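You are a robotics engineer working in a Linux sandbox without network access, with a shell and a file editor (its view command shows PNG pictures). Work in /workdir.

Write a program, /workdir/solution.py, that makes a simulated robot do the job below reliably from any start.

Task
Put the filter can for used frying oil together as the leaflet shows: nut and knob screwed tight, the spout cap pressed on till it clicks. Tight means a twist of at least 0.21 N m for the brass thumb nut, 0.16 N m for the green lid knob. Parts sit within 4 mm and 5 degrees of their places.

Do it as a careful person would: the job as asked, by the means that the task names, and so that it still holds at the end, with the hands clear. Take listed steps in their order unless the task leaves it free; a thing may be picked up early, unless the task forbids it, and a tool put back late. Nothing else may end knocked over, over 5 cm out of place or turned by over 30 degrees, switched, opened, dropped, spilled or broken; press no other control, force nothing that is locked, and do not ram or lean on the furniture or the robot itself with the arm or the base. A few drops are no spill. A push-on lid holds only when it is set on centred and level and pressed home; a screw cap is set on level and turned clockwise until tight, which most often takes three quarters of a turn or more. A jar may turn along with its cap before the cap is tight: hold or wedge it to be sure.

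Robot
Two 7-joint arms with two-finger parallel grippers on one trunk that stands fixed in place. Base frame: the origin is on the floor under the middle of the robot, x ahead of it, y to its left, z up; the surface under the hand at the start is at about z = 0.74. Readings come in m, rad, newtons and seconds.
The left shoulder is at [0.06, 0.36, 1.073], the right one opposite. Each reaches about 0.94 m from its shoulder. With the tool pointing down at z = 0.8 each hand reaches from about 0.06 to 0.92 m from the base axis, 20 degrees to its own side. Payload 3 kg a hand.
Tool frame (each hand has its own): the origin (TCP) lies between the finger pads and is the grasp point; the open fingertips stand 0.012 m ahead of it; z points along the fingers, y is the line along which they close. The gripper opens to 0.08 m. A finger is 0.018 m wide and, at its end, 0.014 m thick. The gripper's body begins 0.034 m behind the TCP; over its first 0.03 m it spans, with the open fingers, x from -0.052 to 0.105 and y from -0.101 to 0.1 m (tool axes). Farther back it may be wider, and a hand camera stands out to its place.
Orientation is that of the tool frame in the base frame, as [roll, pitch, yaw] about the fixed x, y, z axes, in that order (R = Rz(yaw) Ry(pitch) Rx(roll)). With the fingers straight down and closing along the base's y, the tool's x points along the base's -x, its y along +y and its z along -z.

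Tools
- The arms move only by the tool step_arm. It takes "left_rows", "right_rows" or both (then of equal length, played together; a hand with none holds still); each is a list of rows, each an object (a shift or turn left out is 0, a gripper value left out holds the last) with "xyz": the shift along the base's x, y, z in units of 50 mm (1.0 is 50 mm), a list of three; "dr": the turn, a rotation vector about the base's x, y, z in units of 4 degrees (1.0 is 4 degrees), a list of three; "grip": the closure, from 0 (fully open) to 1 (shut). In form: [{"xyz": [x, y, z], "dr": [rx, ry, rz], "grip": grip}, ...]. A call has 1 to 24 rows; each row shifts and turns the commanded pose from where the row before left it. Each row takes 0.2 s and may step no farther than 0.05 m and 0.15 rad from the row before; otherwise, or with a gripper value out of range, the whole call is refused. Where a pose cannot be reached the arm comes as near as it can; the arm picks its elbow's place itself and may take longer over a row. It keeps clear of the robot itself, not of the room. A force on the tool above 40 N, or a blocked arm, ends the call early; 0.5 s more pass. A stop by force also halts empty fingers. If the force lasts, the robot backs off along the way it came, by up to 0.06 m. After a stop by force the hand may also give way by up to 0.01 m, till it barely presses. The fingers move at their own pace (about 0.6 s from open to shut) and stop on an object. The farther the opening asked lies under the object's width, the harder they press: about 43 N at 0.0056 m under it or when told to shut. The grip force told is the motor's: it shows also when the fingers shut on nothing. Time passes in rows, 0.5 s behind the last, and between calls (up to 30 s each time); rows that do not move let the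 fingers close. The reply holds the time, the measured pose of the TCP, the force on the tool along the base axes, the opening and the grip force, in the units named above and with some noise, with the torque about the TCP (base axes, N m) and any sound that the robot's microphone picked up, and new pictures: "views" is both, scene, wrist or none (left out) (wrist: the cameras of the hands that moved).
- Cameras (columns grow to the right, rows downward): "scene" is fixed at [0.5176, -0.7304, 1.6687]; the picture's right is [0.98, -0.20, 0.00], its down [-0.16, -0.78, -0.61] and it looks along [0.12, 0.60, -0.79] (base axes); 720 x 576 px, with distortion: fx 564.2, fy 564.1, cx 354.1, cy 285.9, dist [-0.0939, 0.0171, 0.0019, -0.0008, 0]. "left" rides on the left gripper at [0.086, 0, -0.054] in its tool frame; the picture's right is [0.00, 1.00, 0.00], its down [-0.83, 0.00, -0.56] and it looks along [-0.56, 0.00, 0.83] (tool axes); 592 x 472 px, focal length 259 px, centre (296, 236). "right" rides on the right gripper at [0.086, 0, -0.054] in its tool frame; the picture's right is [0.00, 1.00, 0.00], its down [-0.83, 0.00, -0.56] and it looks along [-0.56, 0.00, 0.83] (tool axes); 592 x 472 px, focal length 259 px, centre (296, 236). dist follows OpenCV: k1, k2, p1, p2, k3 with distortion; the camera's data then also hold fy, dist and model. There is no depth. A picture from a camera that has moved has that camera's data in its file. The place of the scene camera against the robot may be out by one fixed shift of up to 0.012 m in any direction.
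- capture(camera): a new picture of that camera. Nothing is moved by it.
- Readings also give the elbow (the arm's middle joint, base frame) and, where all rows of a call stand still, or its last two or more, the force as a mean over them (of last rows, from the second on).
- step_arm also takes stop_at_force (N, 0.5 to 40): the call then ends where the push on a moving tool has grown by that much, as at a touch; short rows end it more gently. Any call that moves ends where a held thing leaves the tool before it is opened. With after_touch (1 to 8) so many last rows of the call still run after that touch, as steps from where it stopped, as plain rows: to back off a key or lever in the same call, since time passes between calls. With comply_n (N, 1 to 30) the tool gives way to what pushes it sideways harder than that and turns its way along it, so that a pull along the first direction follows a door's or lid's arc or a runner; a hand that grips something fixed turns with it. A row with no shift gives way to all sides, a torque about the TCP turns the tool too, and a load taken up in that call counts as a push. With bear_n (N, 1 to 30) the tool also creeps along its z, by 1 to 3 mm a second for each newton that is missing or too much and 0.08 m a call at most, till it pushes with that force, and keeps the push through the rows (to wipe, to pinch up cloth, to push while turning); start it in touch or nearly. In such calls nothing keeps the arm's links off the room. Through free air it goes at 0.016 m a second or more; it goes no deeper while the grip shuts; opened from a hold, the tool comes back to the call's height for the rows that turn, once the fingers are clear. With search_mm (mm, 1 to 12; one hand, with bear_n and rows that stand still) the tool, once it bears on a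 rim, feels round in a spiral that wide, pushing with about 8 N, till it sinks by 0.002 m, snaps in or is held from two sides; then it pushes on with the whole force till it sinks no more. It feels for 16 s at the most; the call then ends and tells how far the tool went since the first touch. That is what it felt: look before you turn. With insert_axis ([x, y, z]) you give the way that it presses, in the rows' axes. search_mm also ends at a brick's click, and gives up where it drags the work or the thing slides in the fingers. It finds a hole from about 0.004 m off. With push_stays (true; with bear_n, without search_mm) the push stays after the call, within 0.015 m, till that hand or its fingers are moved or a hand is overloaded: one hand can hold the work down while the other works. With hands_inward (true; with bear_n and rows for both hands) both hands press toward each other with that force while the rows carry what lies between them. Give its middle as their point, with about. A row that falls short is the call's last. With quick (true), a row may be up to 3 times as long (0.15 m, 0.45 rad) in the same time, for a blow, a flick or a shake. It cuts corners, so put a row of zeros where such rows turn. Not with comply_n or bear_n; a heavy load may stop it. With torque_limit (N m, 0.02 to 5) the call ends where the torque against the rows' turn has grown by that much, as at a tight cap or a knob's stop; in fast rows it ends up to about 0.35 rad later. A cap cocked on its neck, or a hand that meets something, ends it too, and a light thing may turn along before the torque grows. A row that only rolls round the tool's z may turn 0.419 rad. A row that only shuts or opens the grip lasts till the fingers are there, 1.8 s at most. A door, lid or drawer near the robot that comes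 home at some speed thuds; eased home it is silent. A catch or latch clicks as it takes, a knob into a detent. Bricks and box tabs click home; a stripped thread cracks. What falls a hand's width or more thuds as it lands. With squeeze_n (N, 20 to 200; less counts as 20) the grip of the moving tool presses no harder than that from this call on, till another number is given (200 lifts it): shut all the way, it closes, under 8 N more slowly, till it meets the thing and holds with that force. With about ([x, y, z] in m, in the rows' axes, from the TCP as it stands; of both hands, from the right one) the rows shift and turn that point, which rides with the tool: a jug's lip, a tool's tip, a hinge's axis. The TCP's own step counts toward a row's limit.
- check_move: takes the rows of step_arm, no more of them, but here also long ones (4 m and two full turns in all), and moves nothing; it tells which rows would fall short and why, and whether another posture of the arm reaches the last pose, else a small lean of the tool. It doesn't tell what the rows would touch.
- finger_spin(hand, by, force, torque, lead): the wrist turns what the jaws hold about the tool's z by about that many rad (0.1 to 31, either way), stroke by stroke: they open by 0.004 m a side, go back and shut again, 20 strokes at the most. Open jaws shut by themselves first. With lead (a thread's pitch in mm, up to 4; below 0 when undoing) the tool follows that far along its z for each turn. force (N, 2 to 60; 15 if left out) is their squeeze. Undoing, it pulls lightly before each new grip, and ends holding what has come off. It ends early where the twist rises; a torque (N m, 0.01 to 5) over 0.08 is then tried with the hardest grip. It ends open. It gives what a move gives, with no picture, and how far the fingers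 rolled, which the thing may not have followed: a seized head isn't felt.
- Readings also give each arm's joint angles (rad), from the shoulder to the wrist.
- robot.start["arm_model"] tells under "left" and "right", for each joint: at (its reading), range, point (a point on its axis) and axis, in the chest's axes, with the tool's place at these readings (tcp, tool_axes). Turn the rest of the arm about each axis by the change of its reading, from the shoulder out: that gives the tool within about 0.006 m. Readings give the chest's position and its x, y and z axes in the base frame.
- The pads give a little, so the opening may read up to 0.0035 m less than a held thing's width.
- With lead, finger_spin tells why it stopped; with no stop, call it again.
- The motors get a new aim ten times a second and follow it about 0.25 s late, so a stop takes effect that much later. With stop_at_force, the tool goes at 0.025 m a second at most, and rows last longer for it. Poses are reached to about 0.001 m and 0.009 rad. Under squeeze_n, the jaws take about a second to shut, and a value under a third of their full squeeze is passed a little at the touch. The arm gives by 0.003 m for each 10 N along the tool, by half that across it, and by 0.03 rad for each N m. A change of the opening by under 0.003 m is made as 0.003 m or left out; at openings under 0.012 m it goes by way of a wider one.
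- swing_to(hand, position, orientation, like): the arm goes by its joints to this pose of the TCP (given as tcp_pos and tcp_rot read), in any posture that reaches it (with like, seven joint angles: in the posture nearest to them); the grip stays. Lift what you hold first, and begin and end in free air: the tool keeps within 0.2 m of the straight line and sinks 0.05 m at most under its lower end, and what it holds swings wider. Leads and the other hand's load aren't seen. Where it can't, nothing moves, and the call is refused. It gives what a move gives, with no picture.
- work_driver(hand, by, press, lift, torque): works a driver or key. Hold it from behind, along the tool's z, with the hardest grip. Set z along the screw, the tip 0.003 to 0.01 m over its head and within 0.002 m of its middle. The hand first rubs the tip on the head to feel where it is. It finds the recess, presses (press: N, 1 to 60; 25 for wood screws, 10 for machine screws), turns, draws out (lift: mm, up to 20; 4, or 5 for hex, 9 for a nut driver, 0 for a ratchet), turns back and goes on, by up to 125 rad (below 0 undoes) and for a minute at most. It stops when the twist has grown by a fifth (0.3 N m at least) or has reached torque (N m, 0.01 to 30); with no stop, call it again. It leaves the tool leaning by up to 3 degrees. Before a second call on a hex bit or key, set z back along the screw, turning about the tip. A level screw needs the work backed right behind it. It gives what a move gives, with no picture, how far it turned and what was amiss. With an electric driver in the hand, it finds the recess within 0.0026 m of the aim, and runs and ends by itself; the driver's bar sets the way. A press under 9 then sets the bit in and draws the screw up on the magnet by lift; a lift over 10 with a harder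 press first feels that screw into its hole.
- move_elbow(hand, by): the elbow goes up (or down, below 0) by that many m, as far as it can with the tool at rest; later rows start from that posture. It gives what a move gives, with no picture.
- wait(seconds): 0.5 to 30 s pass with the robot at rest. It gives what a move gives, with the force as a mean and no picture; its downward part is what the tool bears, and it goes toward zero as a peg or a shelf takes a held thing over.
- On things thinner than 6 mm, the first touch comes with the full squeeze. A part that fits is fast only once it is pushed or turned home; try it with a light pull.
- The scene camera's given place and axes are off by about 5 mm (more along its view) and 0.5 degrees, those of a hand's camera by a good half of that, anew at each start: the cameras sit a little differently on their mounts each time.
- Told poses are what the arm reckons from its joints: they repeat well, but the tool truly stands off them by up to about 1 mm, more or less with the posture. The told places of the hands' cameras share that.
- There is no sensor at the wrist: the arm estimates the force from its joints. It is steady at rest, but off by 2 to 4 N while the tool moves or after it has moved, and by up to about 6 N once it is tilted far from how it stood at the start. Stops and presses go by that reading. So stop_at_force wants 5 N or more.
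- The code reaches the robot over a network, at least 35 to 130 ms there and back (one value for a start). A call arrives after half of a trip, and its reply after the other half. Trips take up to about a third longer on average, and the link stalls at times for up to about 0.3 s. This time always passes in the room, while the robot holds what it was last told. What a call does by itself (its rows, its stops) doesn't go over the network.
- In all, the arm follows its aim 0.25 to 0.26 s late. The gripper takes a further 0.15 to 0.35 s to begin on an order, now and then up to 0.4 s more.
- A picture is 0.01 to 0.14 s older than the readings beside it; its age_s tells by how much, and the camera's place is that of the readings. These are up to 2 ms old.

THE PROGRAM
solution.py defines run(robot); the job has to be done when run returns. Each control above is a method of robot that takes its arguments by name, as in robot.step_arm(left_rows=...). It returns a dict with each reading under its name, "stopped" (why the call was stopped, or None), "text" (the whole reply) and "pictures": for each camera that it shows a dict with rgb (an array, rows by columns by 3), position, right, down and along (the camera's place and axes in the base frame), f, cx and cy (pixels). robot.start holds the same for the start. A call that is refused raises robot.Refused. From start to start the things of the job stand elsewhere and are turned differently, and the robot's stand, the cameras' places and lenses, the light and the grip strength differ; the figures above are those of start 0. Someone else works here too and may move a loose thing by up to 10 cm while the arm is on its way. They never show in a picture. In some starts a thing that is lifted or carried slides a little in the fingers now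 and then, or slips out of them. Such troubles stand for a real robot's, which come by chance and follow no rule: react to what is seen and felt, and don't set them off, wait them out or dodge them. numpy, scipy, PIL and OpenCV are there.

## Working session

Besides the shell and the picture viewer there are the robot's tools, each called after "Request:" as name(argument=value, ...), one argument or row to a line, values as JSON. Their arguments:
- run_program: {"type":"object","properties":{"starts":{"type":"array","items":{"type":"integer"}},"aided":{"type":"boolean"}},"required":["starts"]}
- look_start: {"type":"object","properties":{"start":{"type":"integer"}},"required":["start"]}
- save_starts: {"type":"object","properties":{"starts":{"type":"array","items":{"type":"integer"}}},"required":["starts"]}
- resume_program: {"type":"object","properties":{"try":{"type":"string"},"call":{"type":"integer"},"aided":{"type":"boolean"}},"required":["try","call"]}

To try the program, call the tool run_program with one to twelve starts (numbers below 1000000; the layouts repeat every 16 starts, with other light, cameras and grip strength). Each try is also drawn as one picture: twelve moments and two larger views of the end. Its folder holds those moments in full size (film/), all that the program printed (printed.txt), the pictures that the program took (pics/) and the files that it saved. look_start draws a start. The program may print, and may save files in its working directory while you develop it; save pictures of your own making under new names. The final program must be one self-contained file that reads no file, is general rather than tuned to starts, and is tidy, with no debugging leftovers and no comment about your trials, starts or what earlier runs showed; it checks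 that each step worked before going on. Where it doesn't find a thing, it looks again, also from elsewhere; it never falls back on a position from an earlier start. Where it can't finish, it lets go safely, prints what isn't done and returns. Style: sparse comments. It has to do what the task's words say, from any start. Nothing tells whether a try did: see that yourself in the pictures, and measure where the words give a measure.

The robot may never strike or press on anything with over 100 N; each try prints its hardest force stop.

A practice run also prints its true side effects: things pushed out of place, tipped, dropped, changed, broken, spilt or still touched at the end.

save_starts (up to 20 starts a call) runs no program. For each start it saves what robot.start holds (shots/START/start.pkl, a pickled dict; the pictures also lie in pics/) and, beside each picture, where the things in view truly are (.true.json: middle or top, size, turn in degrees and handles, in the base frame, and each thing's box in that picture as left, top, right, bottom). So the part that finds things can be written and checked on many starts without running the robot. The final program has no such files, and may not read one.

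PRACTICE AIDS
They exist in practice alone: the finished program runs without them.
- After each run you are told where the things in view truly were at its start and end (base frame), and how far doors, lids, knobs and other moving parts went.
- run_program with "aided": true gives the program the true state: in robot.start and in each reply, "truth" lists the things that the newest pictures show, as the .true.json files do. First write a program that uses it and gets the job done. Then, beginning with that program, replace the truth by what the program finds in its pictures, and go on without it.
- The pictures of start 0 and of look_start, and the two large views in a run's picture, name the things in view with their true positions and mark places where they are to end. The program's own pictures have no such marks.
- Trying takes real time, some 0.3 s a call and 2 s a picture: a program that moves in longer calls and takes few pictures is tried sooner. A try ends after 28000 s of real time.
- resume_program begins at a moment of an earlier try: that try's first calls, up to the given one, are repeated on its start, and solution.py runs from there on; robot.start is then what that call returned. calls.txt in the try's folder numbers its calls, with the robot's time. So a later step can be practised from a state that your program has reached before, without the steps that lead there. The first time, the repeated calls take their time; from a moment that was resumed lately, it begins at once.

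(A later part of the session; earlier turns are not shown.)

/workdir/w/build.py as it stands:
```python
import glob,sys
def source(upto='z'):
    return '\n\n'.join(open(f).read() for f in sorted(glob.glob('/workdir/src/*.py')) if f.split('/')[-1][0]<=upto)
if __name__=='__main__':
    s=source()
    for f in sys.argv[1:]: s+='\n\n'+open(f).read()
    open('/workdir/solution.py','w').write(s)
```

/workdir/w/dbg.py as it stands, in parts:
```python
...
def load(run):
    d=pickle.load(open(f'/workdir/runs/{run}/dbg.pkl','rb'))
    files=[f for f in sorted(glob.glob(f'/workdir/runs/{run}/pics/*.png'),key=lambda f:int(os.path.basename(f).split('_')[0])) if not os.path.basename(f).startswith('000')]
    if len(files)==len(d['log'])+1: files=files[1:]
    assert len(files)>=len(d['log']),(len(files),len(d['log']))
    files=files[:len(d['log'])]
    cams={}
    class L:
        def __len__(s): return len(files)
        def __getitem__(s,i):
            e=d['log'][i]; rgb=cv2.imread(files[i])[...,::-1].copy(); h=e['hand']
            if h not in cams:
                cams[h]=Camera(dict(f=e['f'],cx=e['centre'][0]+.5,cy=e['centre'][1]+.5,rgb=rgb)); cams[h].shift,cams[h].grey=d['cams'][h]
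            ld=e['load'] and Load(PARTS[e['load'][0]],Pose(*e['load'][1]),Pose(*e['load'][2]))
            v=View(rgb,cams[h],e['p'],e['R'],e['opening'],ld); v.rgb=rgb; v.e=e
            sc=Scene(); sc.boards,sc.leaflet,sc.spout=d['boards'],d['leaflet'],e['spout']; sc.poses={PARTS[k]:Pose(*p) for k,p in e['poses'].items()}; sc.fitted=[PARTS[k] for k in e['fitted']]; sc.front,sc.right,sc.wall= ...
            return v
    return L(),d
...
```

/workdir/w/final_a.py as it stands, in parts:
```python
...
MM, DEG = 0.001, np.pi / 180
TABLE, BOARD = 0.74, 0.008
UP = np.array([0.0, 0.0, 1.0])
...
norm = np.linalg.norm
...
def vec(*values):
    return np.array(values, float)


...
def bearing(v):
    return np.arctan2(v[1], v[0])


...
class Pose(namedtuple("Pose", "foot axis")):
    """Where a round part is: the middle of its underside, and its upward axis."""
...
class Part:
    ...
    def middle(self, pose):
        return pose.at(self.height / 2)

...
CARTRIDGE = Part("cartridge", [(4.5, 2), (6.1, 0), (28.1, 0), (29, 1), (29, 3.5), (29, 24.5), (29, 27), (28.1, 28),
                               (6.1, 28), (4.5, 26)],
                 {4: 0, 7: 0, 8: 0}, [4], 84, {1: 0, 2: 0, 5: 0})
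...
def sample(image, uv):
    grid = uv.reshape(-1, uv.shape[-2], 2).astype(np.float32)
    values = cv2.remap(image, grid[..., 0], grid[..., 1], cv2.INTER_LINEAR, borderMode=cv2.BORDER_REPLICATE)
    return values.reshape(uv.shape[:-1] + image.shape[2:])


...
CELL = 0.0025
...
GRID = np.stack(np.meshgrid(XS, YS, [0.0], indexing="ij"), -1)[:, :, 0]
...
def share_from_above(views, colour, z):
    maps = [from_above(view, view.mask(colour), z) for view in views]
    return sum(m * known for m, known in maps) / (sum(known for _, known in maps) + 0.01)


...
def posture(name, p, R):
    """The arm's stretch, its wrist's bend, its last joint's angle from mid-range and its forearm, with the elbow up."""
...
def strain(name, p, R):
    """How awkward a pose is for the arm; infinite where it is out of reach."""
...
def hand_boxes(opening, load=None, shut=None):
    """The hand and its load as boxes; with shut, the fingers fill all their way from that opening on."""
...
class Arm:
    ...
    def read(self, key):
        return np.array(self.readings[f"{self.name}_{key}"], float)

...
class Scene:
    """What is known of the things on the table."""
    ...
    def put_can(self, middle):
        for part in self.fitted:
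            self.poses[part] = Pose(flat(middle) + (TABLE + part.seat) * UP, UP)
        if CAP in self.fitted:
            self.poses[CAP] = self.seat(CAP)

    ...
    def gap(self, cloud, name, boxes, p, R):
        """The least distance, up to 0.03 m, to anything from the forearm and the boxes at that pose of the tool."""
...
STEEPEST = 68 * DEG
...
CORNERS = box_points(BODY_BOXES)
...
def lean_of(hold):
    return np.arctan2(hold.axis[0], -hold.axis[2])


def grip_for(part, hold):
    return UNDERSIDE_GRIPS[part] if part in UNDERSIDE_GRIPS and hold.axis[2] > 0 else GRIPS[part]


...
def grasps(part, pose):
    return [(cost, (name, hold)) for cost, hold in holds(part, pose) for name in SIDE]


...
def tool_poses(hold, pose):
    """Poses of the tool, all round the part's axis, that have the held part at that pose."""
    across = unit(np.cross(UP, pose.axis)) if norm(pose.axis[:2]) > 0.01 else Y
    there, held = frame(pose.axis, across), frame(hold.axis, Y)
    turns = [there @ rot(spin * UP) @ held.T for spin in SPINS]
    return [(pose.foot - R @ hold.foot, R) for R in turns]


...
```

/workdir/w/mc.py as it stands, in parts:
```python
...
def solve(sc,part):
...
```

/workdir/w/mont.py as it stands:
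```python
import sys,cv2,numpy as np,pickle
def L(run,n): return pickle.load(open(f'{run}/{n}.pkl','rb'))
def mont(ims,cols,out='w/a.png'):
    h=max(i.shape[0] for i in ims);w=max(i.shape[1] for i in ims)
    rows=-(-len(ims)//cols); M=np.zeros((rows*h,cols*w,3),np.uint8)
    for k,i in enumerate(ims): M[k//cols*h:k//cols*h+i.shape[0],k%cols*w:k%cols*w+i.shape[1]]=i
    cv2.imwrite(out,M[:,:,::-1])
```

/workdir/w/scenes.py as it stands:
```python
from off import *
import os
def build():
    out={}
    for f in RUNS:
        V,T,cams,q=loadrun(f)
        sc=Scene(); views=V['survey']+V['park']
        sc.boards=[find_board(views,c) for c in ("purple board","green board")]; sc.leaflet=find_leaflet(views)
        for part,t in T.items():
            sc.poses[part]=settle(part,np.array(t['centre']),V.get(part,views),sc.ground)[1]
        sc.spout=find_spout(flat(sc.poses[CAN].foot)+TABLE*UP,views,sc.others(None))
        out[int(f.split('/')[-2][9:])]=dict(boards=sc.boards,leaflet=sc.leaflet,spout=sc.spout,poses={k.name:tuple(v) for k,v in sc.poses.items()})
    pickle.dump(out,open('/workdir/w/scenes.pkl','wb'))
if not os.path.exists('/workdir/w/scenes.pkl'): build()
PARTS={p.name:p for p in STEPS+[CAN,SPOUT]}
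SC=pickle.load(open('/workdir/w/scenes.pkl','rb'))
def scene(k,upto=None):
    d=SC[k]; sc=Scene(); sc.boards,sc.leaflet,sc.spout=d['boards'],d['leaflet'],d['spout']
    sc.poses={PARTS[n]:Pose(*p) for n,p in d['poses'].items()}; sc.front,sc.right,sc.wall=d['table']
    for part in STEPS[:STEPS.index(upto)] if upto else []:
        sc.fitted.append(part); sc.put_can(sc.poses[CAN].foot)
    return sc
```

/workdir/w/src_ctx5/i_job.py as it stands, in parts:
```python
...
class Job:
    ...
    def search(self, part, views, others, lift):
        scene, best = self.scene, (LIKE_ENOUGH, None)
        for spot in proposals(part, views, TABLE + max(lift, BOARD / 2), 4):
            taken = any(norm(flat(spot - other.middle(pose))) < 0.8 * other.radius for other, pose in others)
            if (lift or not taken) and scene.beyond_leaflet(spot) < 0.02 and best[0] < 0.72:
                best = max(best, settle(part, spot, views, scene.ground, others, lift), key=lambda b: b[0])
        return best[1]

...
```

View /workdir/w/a.png

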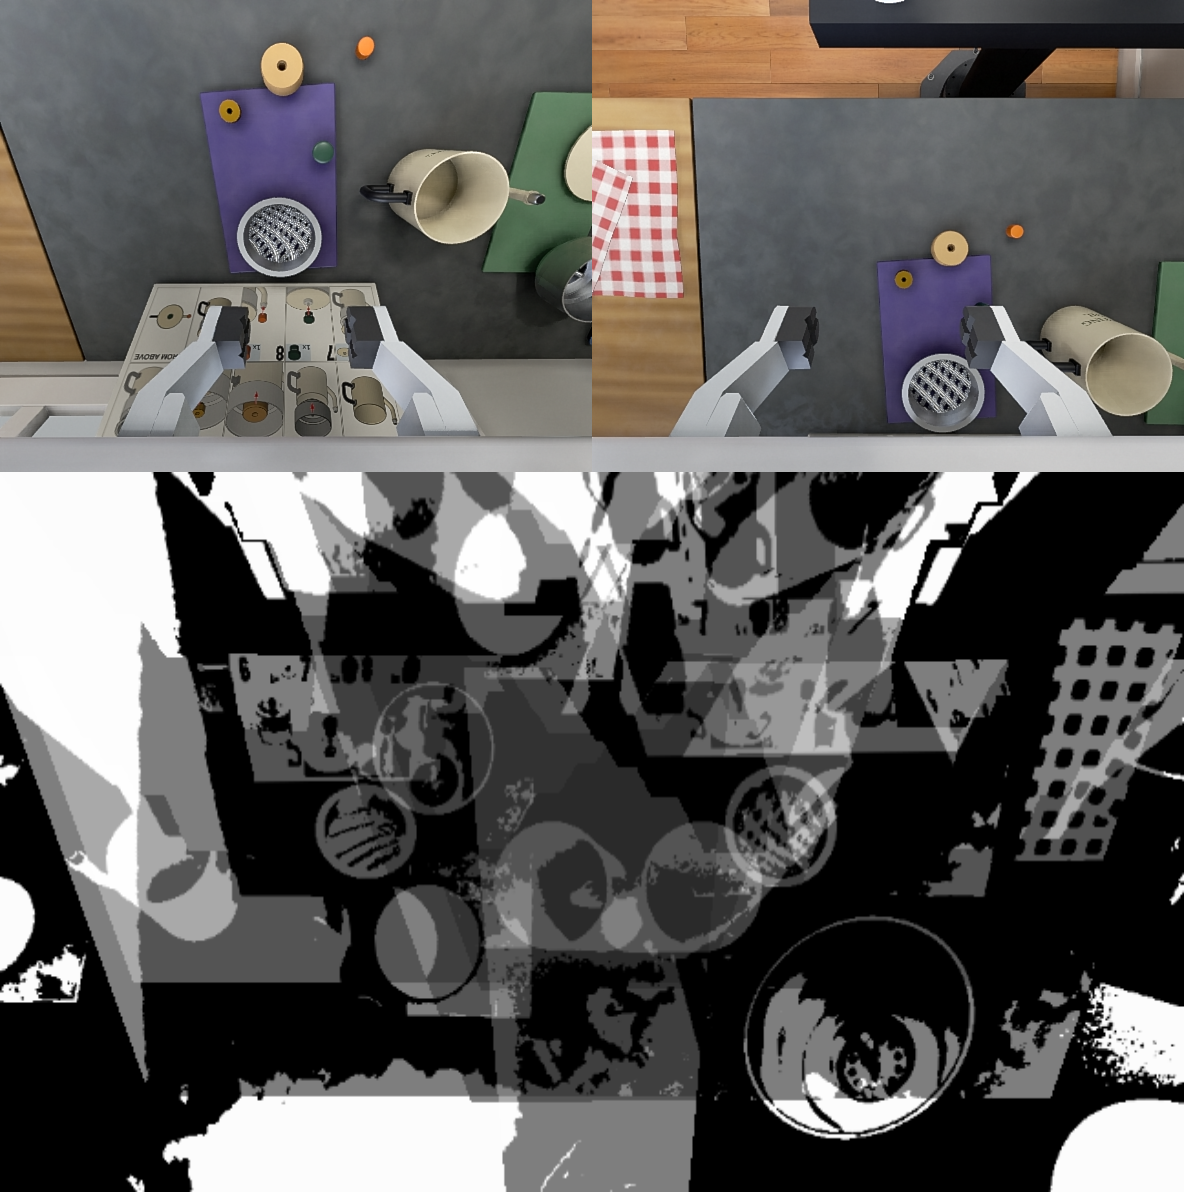

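```bash
cd /workdir/w; python - <<'E'
from ed import sub
import re
s=open('dbg.py').read()
s=s.replace("if len(files)==len(d['log'])+1: files=files[1:]","if len(files)==len(d['log'])+1 and d['log'][0]['t']>30: files=files[1:]")
open('dbg.py','w').write(s)
E
cat ed.py
cat > t3.py <<'E'
from dbg import *
import sys
TR={0:(1.031,-.348),1:(.93,-.248),2:(.927,-.367),3:(.98,-.298),4:(.923,-.316),5:(.93,-.298),7:(1.033,-.257),8:(.976,-.246),10:(.93,-.248),11:(.93,-.348),12:(.934,-.137),13:(.981,-.185),14:(.98,-.298),15:(.929,-.15),9:(.93,-.298)}
out={}
for f in sorted(glob.glob('/workdir/runs/04[37]_*/dbg.pkl')+glob.glob('/workdir/runs/03[0-9]_*/dbg.pkl')):
    run=f.split('/')[-2]; k=int(run.split('start')[1])%16
    try: V,d=load(run)
    except AssertionError: continue
    if len(V)<6 or not V[0].e['tag'].startswith('survey') or d['log'][0]['t']>30: continue
    vs=[V[i] for i in range(6)]
    out[run]=(np.float32(share_from_above(vs, "paper", TABLE)),d['leaflet'],TR.get(k,(np.nan,np.nan)))
pickle.dump(out,open('paper.pkl','wb')); print(len(out))
E
timeout 550 python t3.py
cat > t5.py <<'E'
from off import *
D=pickle.load(open('paper.pkl','rb')); ims=[]
for run,(paper,(foot,away),t) in D.items():
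    aside=np.cross(UP,away); y=t[1]-.0925*np.sin(bearing(away))
    s=.21+np.arange(-24,25)*CELL
    prof=sample(paper, ((foot + s[None,:,None]*aside + vec(.003,.006)[:,None,None] * away - GRID[0, 0]) / CELL)[..., 1::-1]).mean(0)
    sc=np.convolve(prof,np.r_[-np.ones(6),np.ones(6)],'valid'); e=(s[5]+s[6])/2+sc.argmax()*CELL-.21
    print(run,round((foot[1]+e-y)*1000,1),round(sc.max()/6,2),end=' | ')
    g=foot+(.21+e)*aside+np.linspace(.05,-.03,80)[:,None,None]*away+np.linspace(.05,-.05,100)[None,:,None]*aside
    im=cv2.cvtColor(np.uint8(255*sample(paper,((g-GRID[0,0])/CELL)[...,1::-1])),cv2.COLOR_GRAY2RGB); im[50,:]=im[:,50]=(255,0,0); ims.append(cv2.resize(im,None,fx=1.6,fy=1.6))
while len(ims)%10: ims.append(ims[0]*0)
cv2.imwrite('a.png',np.vstack([np.hstack(ims[i:i+10]) for i in range(0,len(ims),10)])[...,::-1])
E
python t5.py
```

```text
def sub(f,a,b):
    f='/workdir/src/'+f if not f.startswith('/') else f
    s=open(f).read(); assert s.count(a)==1,(f,a,s.count(a)); open(f,'w').write(s.replace(a,b))
64
031_start16 3.4 0.7 | 031_start17 -3.3 0.69 | 031_start18 -2.6 0.68 | 031_start19 4.2 0.7 | 031_start21 1.7 0.59 | 031_start23 -2.6 0.7 | 031_start24 4.0 0.69 | 031_start25 4.2 0.62 | 031_start26 4.2 0.55 | 031_start28 -1.8 0.46 | 031_start29 -0.4 0.67 | 031_start31 2.9 0.4 | 032_start24 1.5 0.73 | 032_start25 4.2 0.65 | 032_start28 -1.8 0.48 | 032_start32 0.9 0.67 | 038_start33 -5.8 0.57 | 038_start34 -2.6 0.67 | 038_start35 4.2 0.48 | 038_start36 -6.0 0.72 | 038_start37 4.2 0.52 | 038_start38 nan 0.55 | 038_start39 5.7 0.49 | 038_start42 -8.3 0.56 | 038_start43 -5.8 0.67 | 038_start45 -0.4 0.62 | 038_start46 4.2 0.61 | 038_start47 -4.6 0.54 | 039_start34 -5.1 0.71 | 039_start47 -2.1 0.71 | 039_start48 -4.1 0.71 | 039_start49 -15.8 0.38 | 039_start50 -5.1 0.66 |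 039_start51 6.7 0.7 | 039_start52 3.1 0.41 | 039_start53 -0.8 0.62 | 039_start56 4.0 0.82 | 039_start58 1.7 0.74 | 039_start60 -1.8 0.59 | 039_start61 -5.4 0.65 | 043_start54 nan 0.58 | 043_start55 3.2 0.7 | 043_start57 -3.3 0.61 | 043_start59 -0.8 0.73 | 043_start62 1.7 0.73 | 043_start63 -2.1 0.74 | 043_start64 -9.1 0.54 | 043_start65 6.7 0.64 | 043_start66 -5.1 0.68 | 043_start67 4.2 0.67 | 043_start69 -3.3 0.67 | 043_start77 -5.4 0.72 | 047_start62 1.7 0.73 | 047_start68 -3.5 0.69 | 047_start70 nan 0.56 | 047_start71 2.4 0.63 | 047_start72 4.0 0.74 | 047_start73 -3.3 0.64 | 047_start74 4.2 0.71 | 047_start75 -3.3 0.75 | 047_start76 -1.8 0.79 | 047_start78 1.7 0.57 | 047_start79 0.4 0.76 | 047_start80 -6.6 0.46 | 
```

View /workdir/w/a.png

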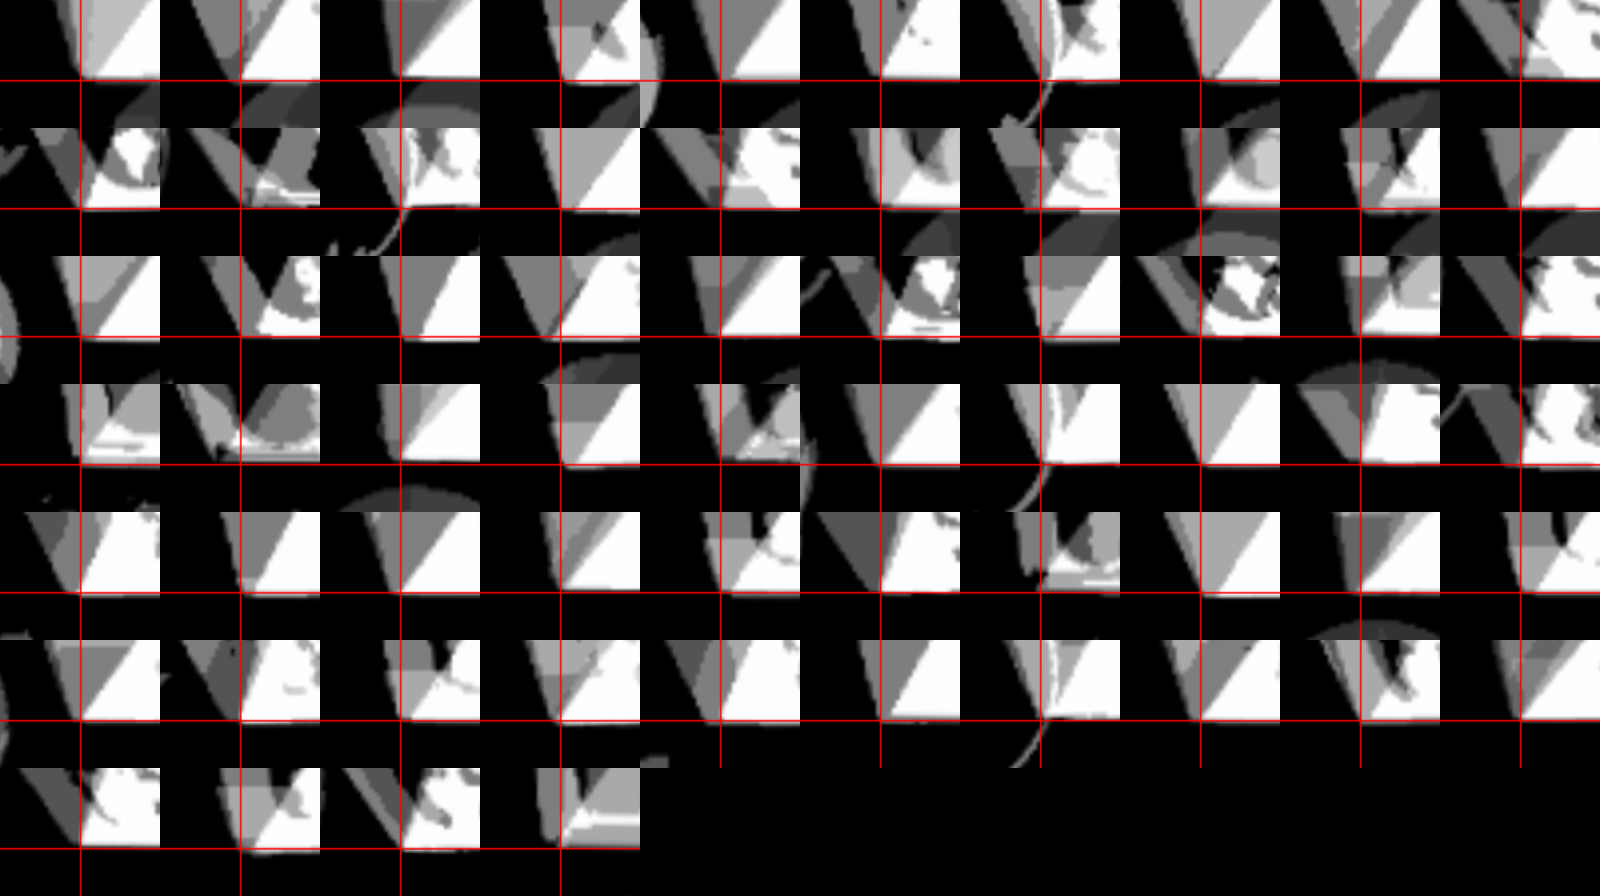

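```bash
cd /workdir/w; cp -r ../src src_ctx11a; sed -i 's/    sc=np.convolve(prof,/    sc=np.convolve(np.minimum(2.5*prof,1),/; s/vec(.003,.006)/vec(.002,.004)/' t5.py; python t5.py | tr '|' '\n' | awk '{print $2}' | sort -n | tr '\n' ' '
cat > t6.py <<'E'
from mc import *
import mc
def cloud(half):
    def rest_cloud(self, without=None):
        lf=self.leaflet; self.leaflet=None; pts=[old(self,without)]; self.leaflet=lf
        foot, away = lf; rise = 0.5 * away + 0.866 * UP
        pts.append([foot - 0.008 * away + s * np.cross(UP, away) + t * rise for s in np.linspace(-0.25, half, 38) for t in np.arange(0, 0.33, 0.0125)])
        return np.vstack(pts)
    return rest_cloud
old=Scene.rest_cloud
for half in (.21,.216,.222):
    Scene.rest_cloud=cloud(half)
    sc=scene(9,CARTRIDGE); sc.leaflet=(vec(.8375,-.298,.74),vec(1,0,0)); sc.put_can(vec(.617,-.041,0)); sc.poses[CARTRIDGE]=Pose(vec(.877,-.044,.74),UP)
    t=time.time(); print(half,solve(sc,CARTRIDGE),time.time()-t)
E
python t6.py
```

```text
-6.6 -5.8 -4.1 -4.1 -1.8 -1.8 -0.1 -0.1 -0.1 -0.1  nan nan nan 1.5 1.7 1.7 1.7 1.7 2.4 2.4 2.9 2.9 3.1 3.2 3.4 3.4 4.0 4.0 4.2 4.2 4.2 4.2 4.2 4.2 4.2 4.2 4.2 4.2 4.2 4.2 4.2 4.2 4.2 4.2 4.6 4.6 4.6 4.9 5.4 5.4 5.7 5.7 6.5 6.5 6.5 6.7 6.7 6.7 6.7 6.7 6.7 7.1 7.9 8.2 0.21  SLIDENone FAIL 2.8200080394744873
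0.216  SLIDENone FAIL 2.8288114070892334
0.222  SLIDENone FAIL 2.809387683868408
```

```bash
cd /workdir/w; cat > t7.py <<'E'
from mc import *
sc=scene(9,CARTRIDGE); sc.leaflet=(vec(.8375,-.298-.04,.74),vec(1,0,0)); sc.put_can(vec(.617,-.041,0)); pose=sc.poses[CARTRIDGE]=Pose(vec(.877,-.044,.74),UP)
cl=sc.cloud(CARTRIDGE); res=[]
for c,(name,hold) in grasps(CARTRIDGE,pose):
    g=grip_for(CARTRIDGE,hold); boxes=hand_boxes(g.wide,shut=g.width)
    for p,R in tool_poses(hold,pose):
        ps=posture(name,p,R)
        if ps.stretch<.74 and -R[2,2]>np.cos(STEEPEST) and p[2] + (CORNERS @ R[2]).min() > TABLE:
            res.append((min(sc.gap(cl,name,boxes,p-b*R[:,2],R) for b in (0,.02,.05)),name,round(lean_of(hold)/DEG),round(bearing(R[:,2])/DEG),round(ps.stretch,3),round(ps.bend,2),round(ps.roll,2),strain(name,p,R),c,np.round(CARTRIDGE.middle(hold)*1000)))
res.sort(key=lambda r:-r[0])
for r in res[:25]: print(r)
print()
for r in [r for r in res if r[7]<np.inf][:10]: print(r)
E
python t7.py
```

```text
(np.float64(0.006966679003209242), 'left', 60, -60, np.float64(0.733), np.float64(0.55), np.float64(2.3), inf, np.float64(11.502703764700904), array([-7.,  0., 18.]))
(np.float64(0.006259967459915097), 'left', 55, -60, np.float64(0.734), np.float64(0.55), np.float64(2.45), inf, np.float64(11.240904376901756), array([-7.,  0., 19.]))
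(np.float64(0.0052166790032092125), 'left', 60, -60, np.float64(0.736), np.float64(0.55), np.float64(2.3), inf, np.float64(10.481870431367572), array([-7.,  0., 15.]))
(np.float64(0.005081087086035288), 'left', 55, -60, np.float64(0.737), np.float64(0.55), np.float64(2.45), inf, np.float64(10.22007104356842), array([-7.,  0., 15.]))
(np.float64(0.004884674344636644), 'left', 55, -60, np.float64(0.735), np.float64(0.55), np.float64(2.45), inf, np.float64(8.240904376901756), array([-3.,  0., 16.]))
(np.float64(0.003954273055315538), 'left', 55, -60, np.float64(0.74), np.float64(0.55), np.float64(2.45), inf, np.float64(9.879793265790644), array([-7.,  0., 12.]))
(np.float64(0.003755174979478762), 'left', 55, -60, np.float64(0.738), np.float64(0.55), np.float64(2.45), inf, np.float64(7.220071043568422), array([-3.,  0., 13.]))
(np.float64(0.003659176144619372), 'left', 55, -60, np.float64(0.736), np.float64(0.55), np.float64(2.44), inf, np.float64(7.240904376901756), array([ 0.,  0., 14.]))
(np.float64(0.003466679003209183), 'left', 60, -60, np.float64(0.739), np.float64(0.55), np.float64(2.3), inf, np.float64(10.141592653589793), array([-7.,  0., 11.]))
(np.float64(0.0029666790032092383), 'left', 60, -60, np.float64(0.734), np.float64(0.55), np.float64(2.3), inf, np.float64(8.502703764700904), array([-3.,  0., 16.]))
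(np.float64(0.002583234789893654), 'left', 55, -60, np.float64(0.739), np.float64(0.55), np.float64(2.44), inf, np.float64(6.220071043568422), array([ 0.,  0., 11.]))
(np.float64(0.001216679003209209), 'left', 60, -60, np.float64(0.737), np.float64(0.55), np.float64(2.29), inf, np.float64(7.481870431367571), array([-3.,  0., 13.]))
(np.float64(0.00022909077853616733), 'left', 65, -60, np.float64(0.732), np.float64(0.57), np.float64(2.15), inf, np.float64(11.764503152500055), array([-7.,  0., 17.]))
(np.float64(0.0), 'right', -35, 60, np.float64(0.726), np.float64(0.76), np.float64(-0.29), inf, np.float64(1.832595714594046), array([12.,  0., 17.]))
(np.float64(0.0), 'right', -30, 60, np.float64(0.732), np.float64(0.81), np.float64(-0.2), inf, np.float64(1.5707963267948966), array([10.,  0., 17.]))
(np.float64(0.0), 'right', -25, 60, np.float64(0.739), np.float64(0.87), np.float64(-0.13), inf, np.float64(1.3089969389957472), array([ 8.,  0., 18.]))
(np.float64(0.0), 'right', -20, 45, np.float64(0.74), np.float64(0.87), np.float64(0.25), inf, np.float64(1.0471975511965976), array([ 7.,  0., 18.]))
(np.float64(0.0), 'right', 20, 45, np.float64(0.74), np.float64(0.87), np.float64(-2.89), inf, np.float64(1.0471975511965976), array([-7.,  0., 18.]))
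(np.float64(0.0), 'right', 25, 60, np.float64(0.739), np.float64(0.87), np.float64(3.01), inf, np.float64(1.3089969389957472), array([-8.,  0., 18.]))
(np.float64(0.0), 'right', 30, 60, np.float64(0.732), np.float64(0.81), np.float64(2.94), inf, np.float64(1.5707963267948966), array([-10.,   0.,  17.]))
(np.float64(0.0), 'right', 35, 60, np.float64(0.726), np.float64(0.76), np.float64(2.85), inf, np.float64(1.832595714594046), array([-12.,   0.,  17.]))
(np.float64(0.0), 'right', 40, 60, np.float64(0.72), np.float64(0.7), np.float64(2.73), inf, np.float64(6.094395102393195), array([-3.,  0., 10.]))
(np.float64(0.0), 'right', 40, 75, np.float64(0.74), np.float64(0.91), np.float64(2.48), inf, np.float64(6.094395102393195), array([-3.,  0., 10.]))
(np.float64(0.0), 'right', 40, 60, np.float64(0.719), np.float64(0.68), np.float64(2.75), inf, np.float64(9.094395102393195), array([-5.,  0., 13.]))
(np.float64(0.0), 'right', 40, 75, np.float64(0.739), np.float64(0.91), np.float64(2.48), inf, np.float64(9.094395102393195), array([-5.,  0., 13.]))

(np.float64(0.0), 'right', 45, 60, np.float64(0.711), np.float64(0.59), np.float64(2.57), np.float64(3.301477311163618), np.float64(10.717305601303456), array([-6.,  0., 20.]))
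(np.float64(0.0), 'right', 50, 60, np.float64(0.712), np.float64(0.59), np.float64(2.54), np.float64(3.308678546035727), np.float64(9.617993877991495), array([-6.,  0., 12.]))
(np.float64(0.0), 'right', 50, 60, np.float64(0.712), np.float64(0.59), np.float64(2.53), np.float64(3.2739773783324626), np.float64(5.958271655769272), array([ 0.,  0., 10.]))
(np.float64(0.0), 'right', 50, 60, np.float64(0.711), np.float64(0.59), np.float64(2.5), np.float64(3.1814796146676967), np.float64(6.958271655769272), array([-3.,  0., 13.]))
(np.float64(0.0), 'right', 50, 60, np.float64(0.71), np.float64(0.59), np.float64(2.48), np.float64(3.100820095858467), np.float64(9.958271655769272), array([-6.,  0., 16.]))
(np.float64(0.0), 'right', 50, 60, np.float64(0.71), np.float64(0.58), np.float64(2.46), np.float64(3.067012484993419), np.float64(6.979104989102606), array([ 0.,  0., 14.]))
(np.float64(0.0), 'right', 50, 60, np.float64(0.709), np.float64(0.58), np.float64(2.45), np.float64(2.9904620786731875), np.float64(7.979104989102606), array([-3.,  0., 17.]))
(np.float64(0.0), 'right', 50, 60, np.float64(0.708), np.float64(0.58), np.float64(2.44), np.float64(2.9175268286283655), np.float64(10.979104989102606), array([-6.,  0., 19.]))
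(np.float64(0.0), 'right', 55, 60, np.float64(0.711), np.float64(0.6), np.float64(2.41), np.float64(3.0760775629592643), np.float64(6.879793265790644), array([-3.,  0.,  9.]))
(np.float64(0.0), 'right', 55, 60, np.float64(0.71), np.float64(0.6), np.float64(2.42), np.float64(2.9956562368066395), np.float64(9.879793265790644), array([-7.,  0., 12.]))
```

```bash
cd /workdir; python - <<'E'
import glob,re,numpy as np
seen=set()
for f in sorted(glob.glob('runs/0[2-4]*/dbg.txt')):
    L=open(f).read().splitlines()
    for i,l in enumerate(L):
        m=re.search(r'MOVED (\w+) (\[.*?\]) -> (\[.*?\]) tilt (\S+) yaw (\S+) (\S+)',l)
        if m:
            a,b=np.array(eval(m[2])),np.array(eval(m[3])); key=(f.split('start')[1].split('/')[0],m[1],m[2])
            if key in seen: continue
            seen.add(key)
            tag=[x for x in L[:i] if re.search(r'\] [A-Z_]+ ',x+' ') and 'STOP' not in x][-1:]
            print(f.split('/')[1],m[1],a,'->',b,'d %.0f'%(1000*np.linalg.norm(b-a)),'tilt',m[4],'dyaw',(float(m[6])-float(m[5])+180)%360-180,tag[0].split('] ')[1][:30] if tag else '')
E
cd w; (timeout 570 python mc.py 0 400 > mc_a.txt &  timeout 570 python mc.py 1 400 > mc_b.txt; wait); cat mc_a.txt mc_b.txt | wc -l; grep -h FAIL mc_a.txt mc_b.txt
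```

```text
022_start3 can [ 0.701 -0.028  0.795] -> [ 0.704 -0.014  0.806] d 18 tilt 13 dyaw 2.0 PICK CAP
022_start3 can [ 0.704 -0.014  0.806] -> [0.535 0.245 0.979] d 354 tilt 74 dyaw 98.0 SURVEY CAP
022_start3 can [0.535 0.245 0.979] -> [0.68  0.241 0.977] d 145 tilt 71 dyaw -3.0 SURVEY CAP
022_start3 can [0.68  0.241 0.977] -> [0.434 0.382 0.978] d 284 tilt 69 dyaw -1.0 SURVEY CAP
022_start3 can [0.434 0.382 0.978] -> [0.393 0.42  0.997] d 59 tilt 56 dyaw -3.0 SURVEY CAP
022_start3 can [0.393 0.42  0.997] -> [0.406 0.049 0.977] d 372 tilt 68 dyaw -3.0 SURVEY CAP
022_start3 can [0.406 0.049 0.977] -> [0.609 0.028 0.976] d 204 tilt 67 dyaw 1.0 SURVEY CAP
022_start3 can [0.609 0.028 0.976] -> [0.649 0.42  0.977] d 394 tilt 67 dyaw 2.0 SURVEY CAP
022_start3 can [0.649 0.42  0.977] -> [0.396 0.421 0.996] d 254 tilt 55 dyaw -1.0 SURVEY CAP
022_start3 can [0.392 0.423 0.996] -> [0.542 0.241 0.977] d 237 tilt 70 dyaw -1.0 SURVEY CAP
022_start3 can [0.542 0.241 0.977] -> [0.689 0.243 0.976] d 147 tilt 67 dyaw 1.0 SURVEY CAP
022_start3 can [0.689 0.243 0.976] -> [0.438 0.384 0.976] d 288 tilt 68 dyaw 1.0 SURVEY CAP
022_start3 can [0.438 0.384 0.976] -> [0.398 0.416 0.997] d 55 tilt 54 dyaw -9.0 SURVEY CAP
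022_start3 can [0.397 0.415 0.997] -> [0.41  0.049 0.976] d 367 tilt 67 dyaw 2.0 SURVEY CAP
022_start3 can [0.41  0.049 0.976] -> [0.613 0.031 0.975] d 204 tilt 66 dyaw 4.0 SURVEY CAP
022_start3 can [0.613 0.031 0.975] -> [0.651 0.425 0.974] d 396 tilt 67 dyaw 3.0 SURVEY CAP
022_start3 can [0.651 0.425 0.974] -> [0.395 0.418 0.995] d 257 tilt 56 dyaw -6.0 SURVEY CAP
022_start3 can [0.391 0.418 0.994] -> [0.55  0.24  0.973] d 240 tilt 67 dyaw 3.0 SURVEY CAP
022_start3 can [0.55  0.24  0.973] -> [0.694 0.242 0.972] d 144 tilt 65 dyaw 2.0 SURVEY CAP
022_start3 can [0.694 0.242 0.972] -> [0.448 0.383 0.972] d 284 tilt 63 dyaw -1.0 SURVEY CAP
022_start3 can [0.448 0.383 0.972] -> [0.406 0.419 0.994] d 60 tilt 51 dyaw -4.0 SURVEY CAP
022_start3 can [0.406 0.416 0.994] -> [0.417 0.049 0.972] d 368 tilt 63 dyaw 3.0 SURVEY CAP
022_start3 can [0.417 0.049 0.972] -> [0.62  0.031 0.973] d 204 tilt 62 dyaw 1.0 SURVEY CAP
022_start3 can [0.62  0.031 0.973] -> [0.664 0.422 0.973] d 393 tilt 60 dyaw -1.0 SURVEY CAP
022_start3 can [0.664 0.422 0.973] -> [0.404 0.418 0.994] d 261 tilt 51 dyaw -3.0 SURVEY CAP
027_start0 can [ 0.743 -0.071  0.795] -> [ 0.714 -0.041  0.795] d 42 tilt 0 dyaw -2.0 SURVEY CAP
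027_start0 can [ 0.714 -0.041  0.795] -> [ 0.717 -0.011  0.795] d 30 tilt 0 dyaw -3.0 SURVEY CAP
027_start0 can [ 0.717 -0.011  0.795] -> [ 0.725 -0.002  0.795] d 12 tilt 0 dyaw 4.0 SURVEY CAP
027_start1 cartridge [ 0.486 -0.157  0.759] -> [ 0.446 -0.109  0.754] d 63 tilt 0 dyaw 9.0 PICK CARTRIDGE
027_start11 can [ 0.648 -0.068  0.795] -> [ 0.615 -0.099  0.795] d 45 tilt 0 dyaw 0.0 SURVEY CARTRIDGE
027_start2 can [ 0.67  -0.075  0.795] -> [ 0.705 -0.047  0.795] d 45 tilt 0 dyaw 1.0 SURVEY CAP
027_start4 knob [ 0.577 -0.451  0.755] -> [ 0.51  -0.444  0.755] d 67 tilt 0 dyaw 1.0 PICK KNOB
027_start6 cartridge [ 0.415 -0.203  0.754] -> [ 0.46  -0.142  0.754] d 76 tilt 0 dyaw 6.0 PICK CARTRIDGE
027_start9 can [ 0.65  -0.013  0.795] -> [ 0.617 -0.073  0.795] d 68 tilt 0 dyaw 2.0 SURVEY CARTRIDGE
031_start16 can [ 0.745 -0.07   0.795] -> [ 0.644 -0.011  0.795] d 117 tilt 0 dyaw 3.0 SURVEY CAP
031_start17 can [0.667 0.02  0.795] -> [0.532 0.019 0.795] d 135 tilt 0 dyaw -1.0 SURVEY CAP
031_start18 can [ 0.67  -0.075  0.795] -> [ 0.671 -0.017  0.795] d 58 tilt 0 dyaw -1.0 SURVEY CAP
031_start21 can [ 0.649 -0.03   0.795] -> [ 0.651 -0.001  0.795] d 29 tilt 0 dyaw -1.0 SURVEY CAP
031_start21 can [ 0.651 -0.001  0.795] -> [0.653 0.028 0.795] d 29 tilt 0 dyaw -4.0 SURVEY CAP
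031_start24 bowl [0.867 0.077 0.78 ] -> [0.943 0.091 0.78 ] d 77 tilt 0 dyaw 0.0 PICK BOWL
031_start25 can [ 0.65  -0.013  0.795] -> [ 0.619 -0.042  0.795] d 42 tilt 0 dyaw 2.0 SURVEY CARTRIDGE
031_start25 can [ 0.619 -0.042  0.795] -> [0.62  0.048 0.795] d 90 tilt 0 dyaw -1.0 SURVEY NUT
031_start26 nut [ 0.54  -0.283  0.757] -> [ 0.606 -0.278  0.757] d 66 tilt 0 dyaw -1.0 PICK NUT
032_start25 can [ 0.647 -0.012  0.795] -> [ 0.615 -0.042  0.795] d 44 tilt 0 dyaw 0.0 SURVEY CARTRIDGE
032_start25 nut [ 0.517 -0.341  0.757] -> [ 0.592 -0.34   0.757] d 75 tilt 0 dyaw 7.0 PICK NUT
032_start25 can [ 0.616 -0.041  0.795] -> [0.618 0.017 0.795] d 58 tilt 0 dyaw -1.0 SURVEY CAP
032_start32 can [ 0.745 -0.07   0.795] -> [ 0.643 -0.01   0.795] d 118 tilt 0 dyaw -2.0 SURVEY CAP
038_start33 can [0.665 0.018 0.795] -> [ 0.601 -0.042  0.795] d 88 tilt 0 dyaw -3.0 SURVEY CAP
038_start34 can [ 0.669 -0.076  0.795] -> [ 0.739 -0.076  0.795] d 70 tilt 0 dyaw 3.0 SURVEY CAP
038_start34 can [ 0.739 -0.076  0.795] -> [ 0.738 -0.017  0.795] d 59 tilt 0 dyaw 2.0 SURVEY CAP
038_start43 lid [0.48  0.095 0.763] -> [ 0.521 -0.419  1.122] d 628 tilt 5 dyaw 23.0 SURVEY LID
038_start43 lid [ 0.521 -0.419  1.122] -> [ 0.554 -0.24   0.766] d 400 tilt 0 dyaw -80.0 SURVEY LID
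038_start47 cap [ 0.362 -0.036  0.749] -> [ 0.271 -0.029  0.749] d 91 tilt 0 dyaw -6.0 PICK CAP
039_start48 cartridge [ 0.54  -0.184  0.754] -> [ 0.601 -0.155  0.754] d 68 tilt 0 dyaw 4.0 PICK CARTRIDGE
039_start49 sieve [ 0.731 -0.245  0.761] -> [ 0.725 -0.216  0.761] d 30 tilt 0 dyaw 1.0 PICK SIEVE
039_start49 can [0.665 0.018 0.795] -> [ 0.601 -0.042  0.795] d 88 tilt 0 dyaw -1.0 SURVEY CAP
039_start50 can [ 0.672 -0.077  0.795] -> [ 0.741 -0.077  0.795] d 69 tilt 0 dyaw 3.0 SURVEY CAP
039_start53 sieve [ 0.733 -0.278  0.761] -> [ 0.674 -0.288  0.761] d 60 tilt 0 dyaw 0.0 PICK SIEVE
039_start56 nut [ 0.585 -0.283  0.757] -> [ 0.599 -0.216  0.757] d 68 tilt 0 dyaw 2.0 PICK NUT
042_start48 cartridge [ 0.728 -0.062  0.851] -> [ 0.726 -0.063  0.884] d 33 tilt 20 dyaw 0.0 PICK BOWL
042_start48 nut [ 0.734 -0.065  0.873] -> [ 0.733 -0.067  0.906] d 33 tilt 20 dyaw -1.0 PICK BOWL
042_start48 cartridge [ 0.726 -0.063  0.884] -> [ 0.756 -0.069  0.895] d 33 tilt 0 dyaw -37.0 PUT_IN RIGHT
042_start48 nut [ 0.733 -0.067  0.906] -> [ 0.755 -0.07   0.918] d 25 tilt 0 dyaw -36.0 PUT_IN RIGHT
042_start48 cartridge [ 0.756 -0.069  0.895] -> [ 0.745 -0.07   0.838] d 58 tilt 0 dyaw 0.0 CHECK_FITTED RIGHT BOWL
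042_start48 nut [ 0.755 -0.07   0.918] -> [ 0.744 -0.07   0.861] d 58 tilt 0 dyaw 0.0 CHECK_FITTED RIGHT BOWL
042_start48 can [ 0.745 -0.071  0.795] -> [ 0.645 -0.009  0.795] d 118 tilt 0 dyaw 4.0 SURVEY 
043_start54 lid [0.554 0.215 0.763] -> [0.48  0.178 0.758] d 83 tilt 0 dyaw -5.0 PICK LID
043_start57 can [ 0.65  -0.013  0.795] -> [ 0.617 -0.042  0.795] d 44 tilt 0 dyaw -1.0 SURVEY 
043_start57 knob [ 0.511 -0.286  0.763] -> [ 0.606 -0.315  0.763] d 99 tilt 0 dyaw 10.0 PICK KNOB
043_start57 can [ 0.618 -0.039  0.795] -> [ 0.597 -0.043  0.795] d 21 tilt 0 dyaw -8.0 SURVEY 
043_start62 can [ 0.681 -0.036  0.795] -> [ 0.7   -0.028  0.795] d 21 tilt 0 dyaw 42.0 SURVEY 
043_start64 can [ 0.743 -0.071  0.795] -> [ 0.642 -0.01   0.795] d 118 tilt 0 dyaw 3.0 SURVEY 
043_start65 can [0.664 0.018 0.795] -> [ 0.599 -0.042  0.795] d 88 tilt 0 dyaw -4.0 SURVEY 
043_start66 can [ 0.67  -0.076  0.795] -> [ 0.741 -0.045  0.795] d 77 tilt 0 dyaw 6.0 SURVEY 
043_start69 cartridge [0.503 0.05  0.754] -> [0.44  0.055 0.754] d 63 tilt 0 dyaw -3.0 SURVEY 
043_start77 cartridge [ 0.459 -0.109  0.754] -> [ 0.401 -0.141  0.754] d 66 tilt 0 dyaw -2.0 PICK CARTRIDGE
047_start70 can [0.707 0.076 0.795] -> [0.622 0.028 0.795] d 98 tilt 0 dyaw 2.0 SURVEY 
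047_start70 can [0.621 0.027 0.795] -> [0.655 0.056 0.795] d 45 tilt 0 dyaw -2.0 SURVEY 
047_start73 can [ 0.65  -0.013  0.795] -> [ 0.617 -0.072  0.795] d 68 tilt 0 dyaw -1.0 SURVEY 
047_start73 can [ 0.62  -0.07   0.795] -> [ 0.555 -0.071  0.795] d 65 tilt 0 dyaw -2.0 SURVEY 
047_start80 can [ 0.745 -0.071  0.795] -> [ 0.679 -0.009  0.795] d 91 tilt 0 dyaw 4.0 SURVEY 
371
74 L 5 lid self[ 9. -2.] [0.92 0.01] 0 can [ 0.65 -0.03] |  SLIDENone FAIL 2s
154 L 13 bowl self[ 8. -1.] [0.99 0.14] 0 can [0.7  0.08] |  SLIDENone FAIL 5s
11 L 5 lid self[ 7. -1.] [0.9  0.02] 0 can [ 0.65 -0.03] |  SLIDENone FAIL 2s
65 L 0 nut can[8. 2.] [ 0.62 -0.39] 0 can [ 0.82 -0.05] |  SLIDENone FAIL 4s
315 L 13 bowl self[ 9. -0.] [1.   0.14] 0 can [0.7  0.08] |  SLIDENone FAIL 6s
```

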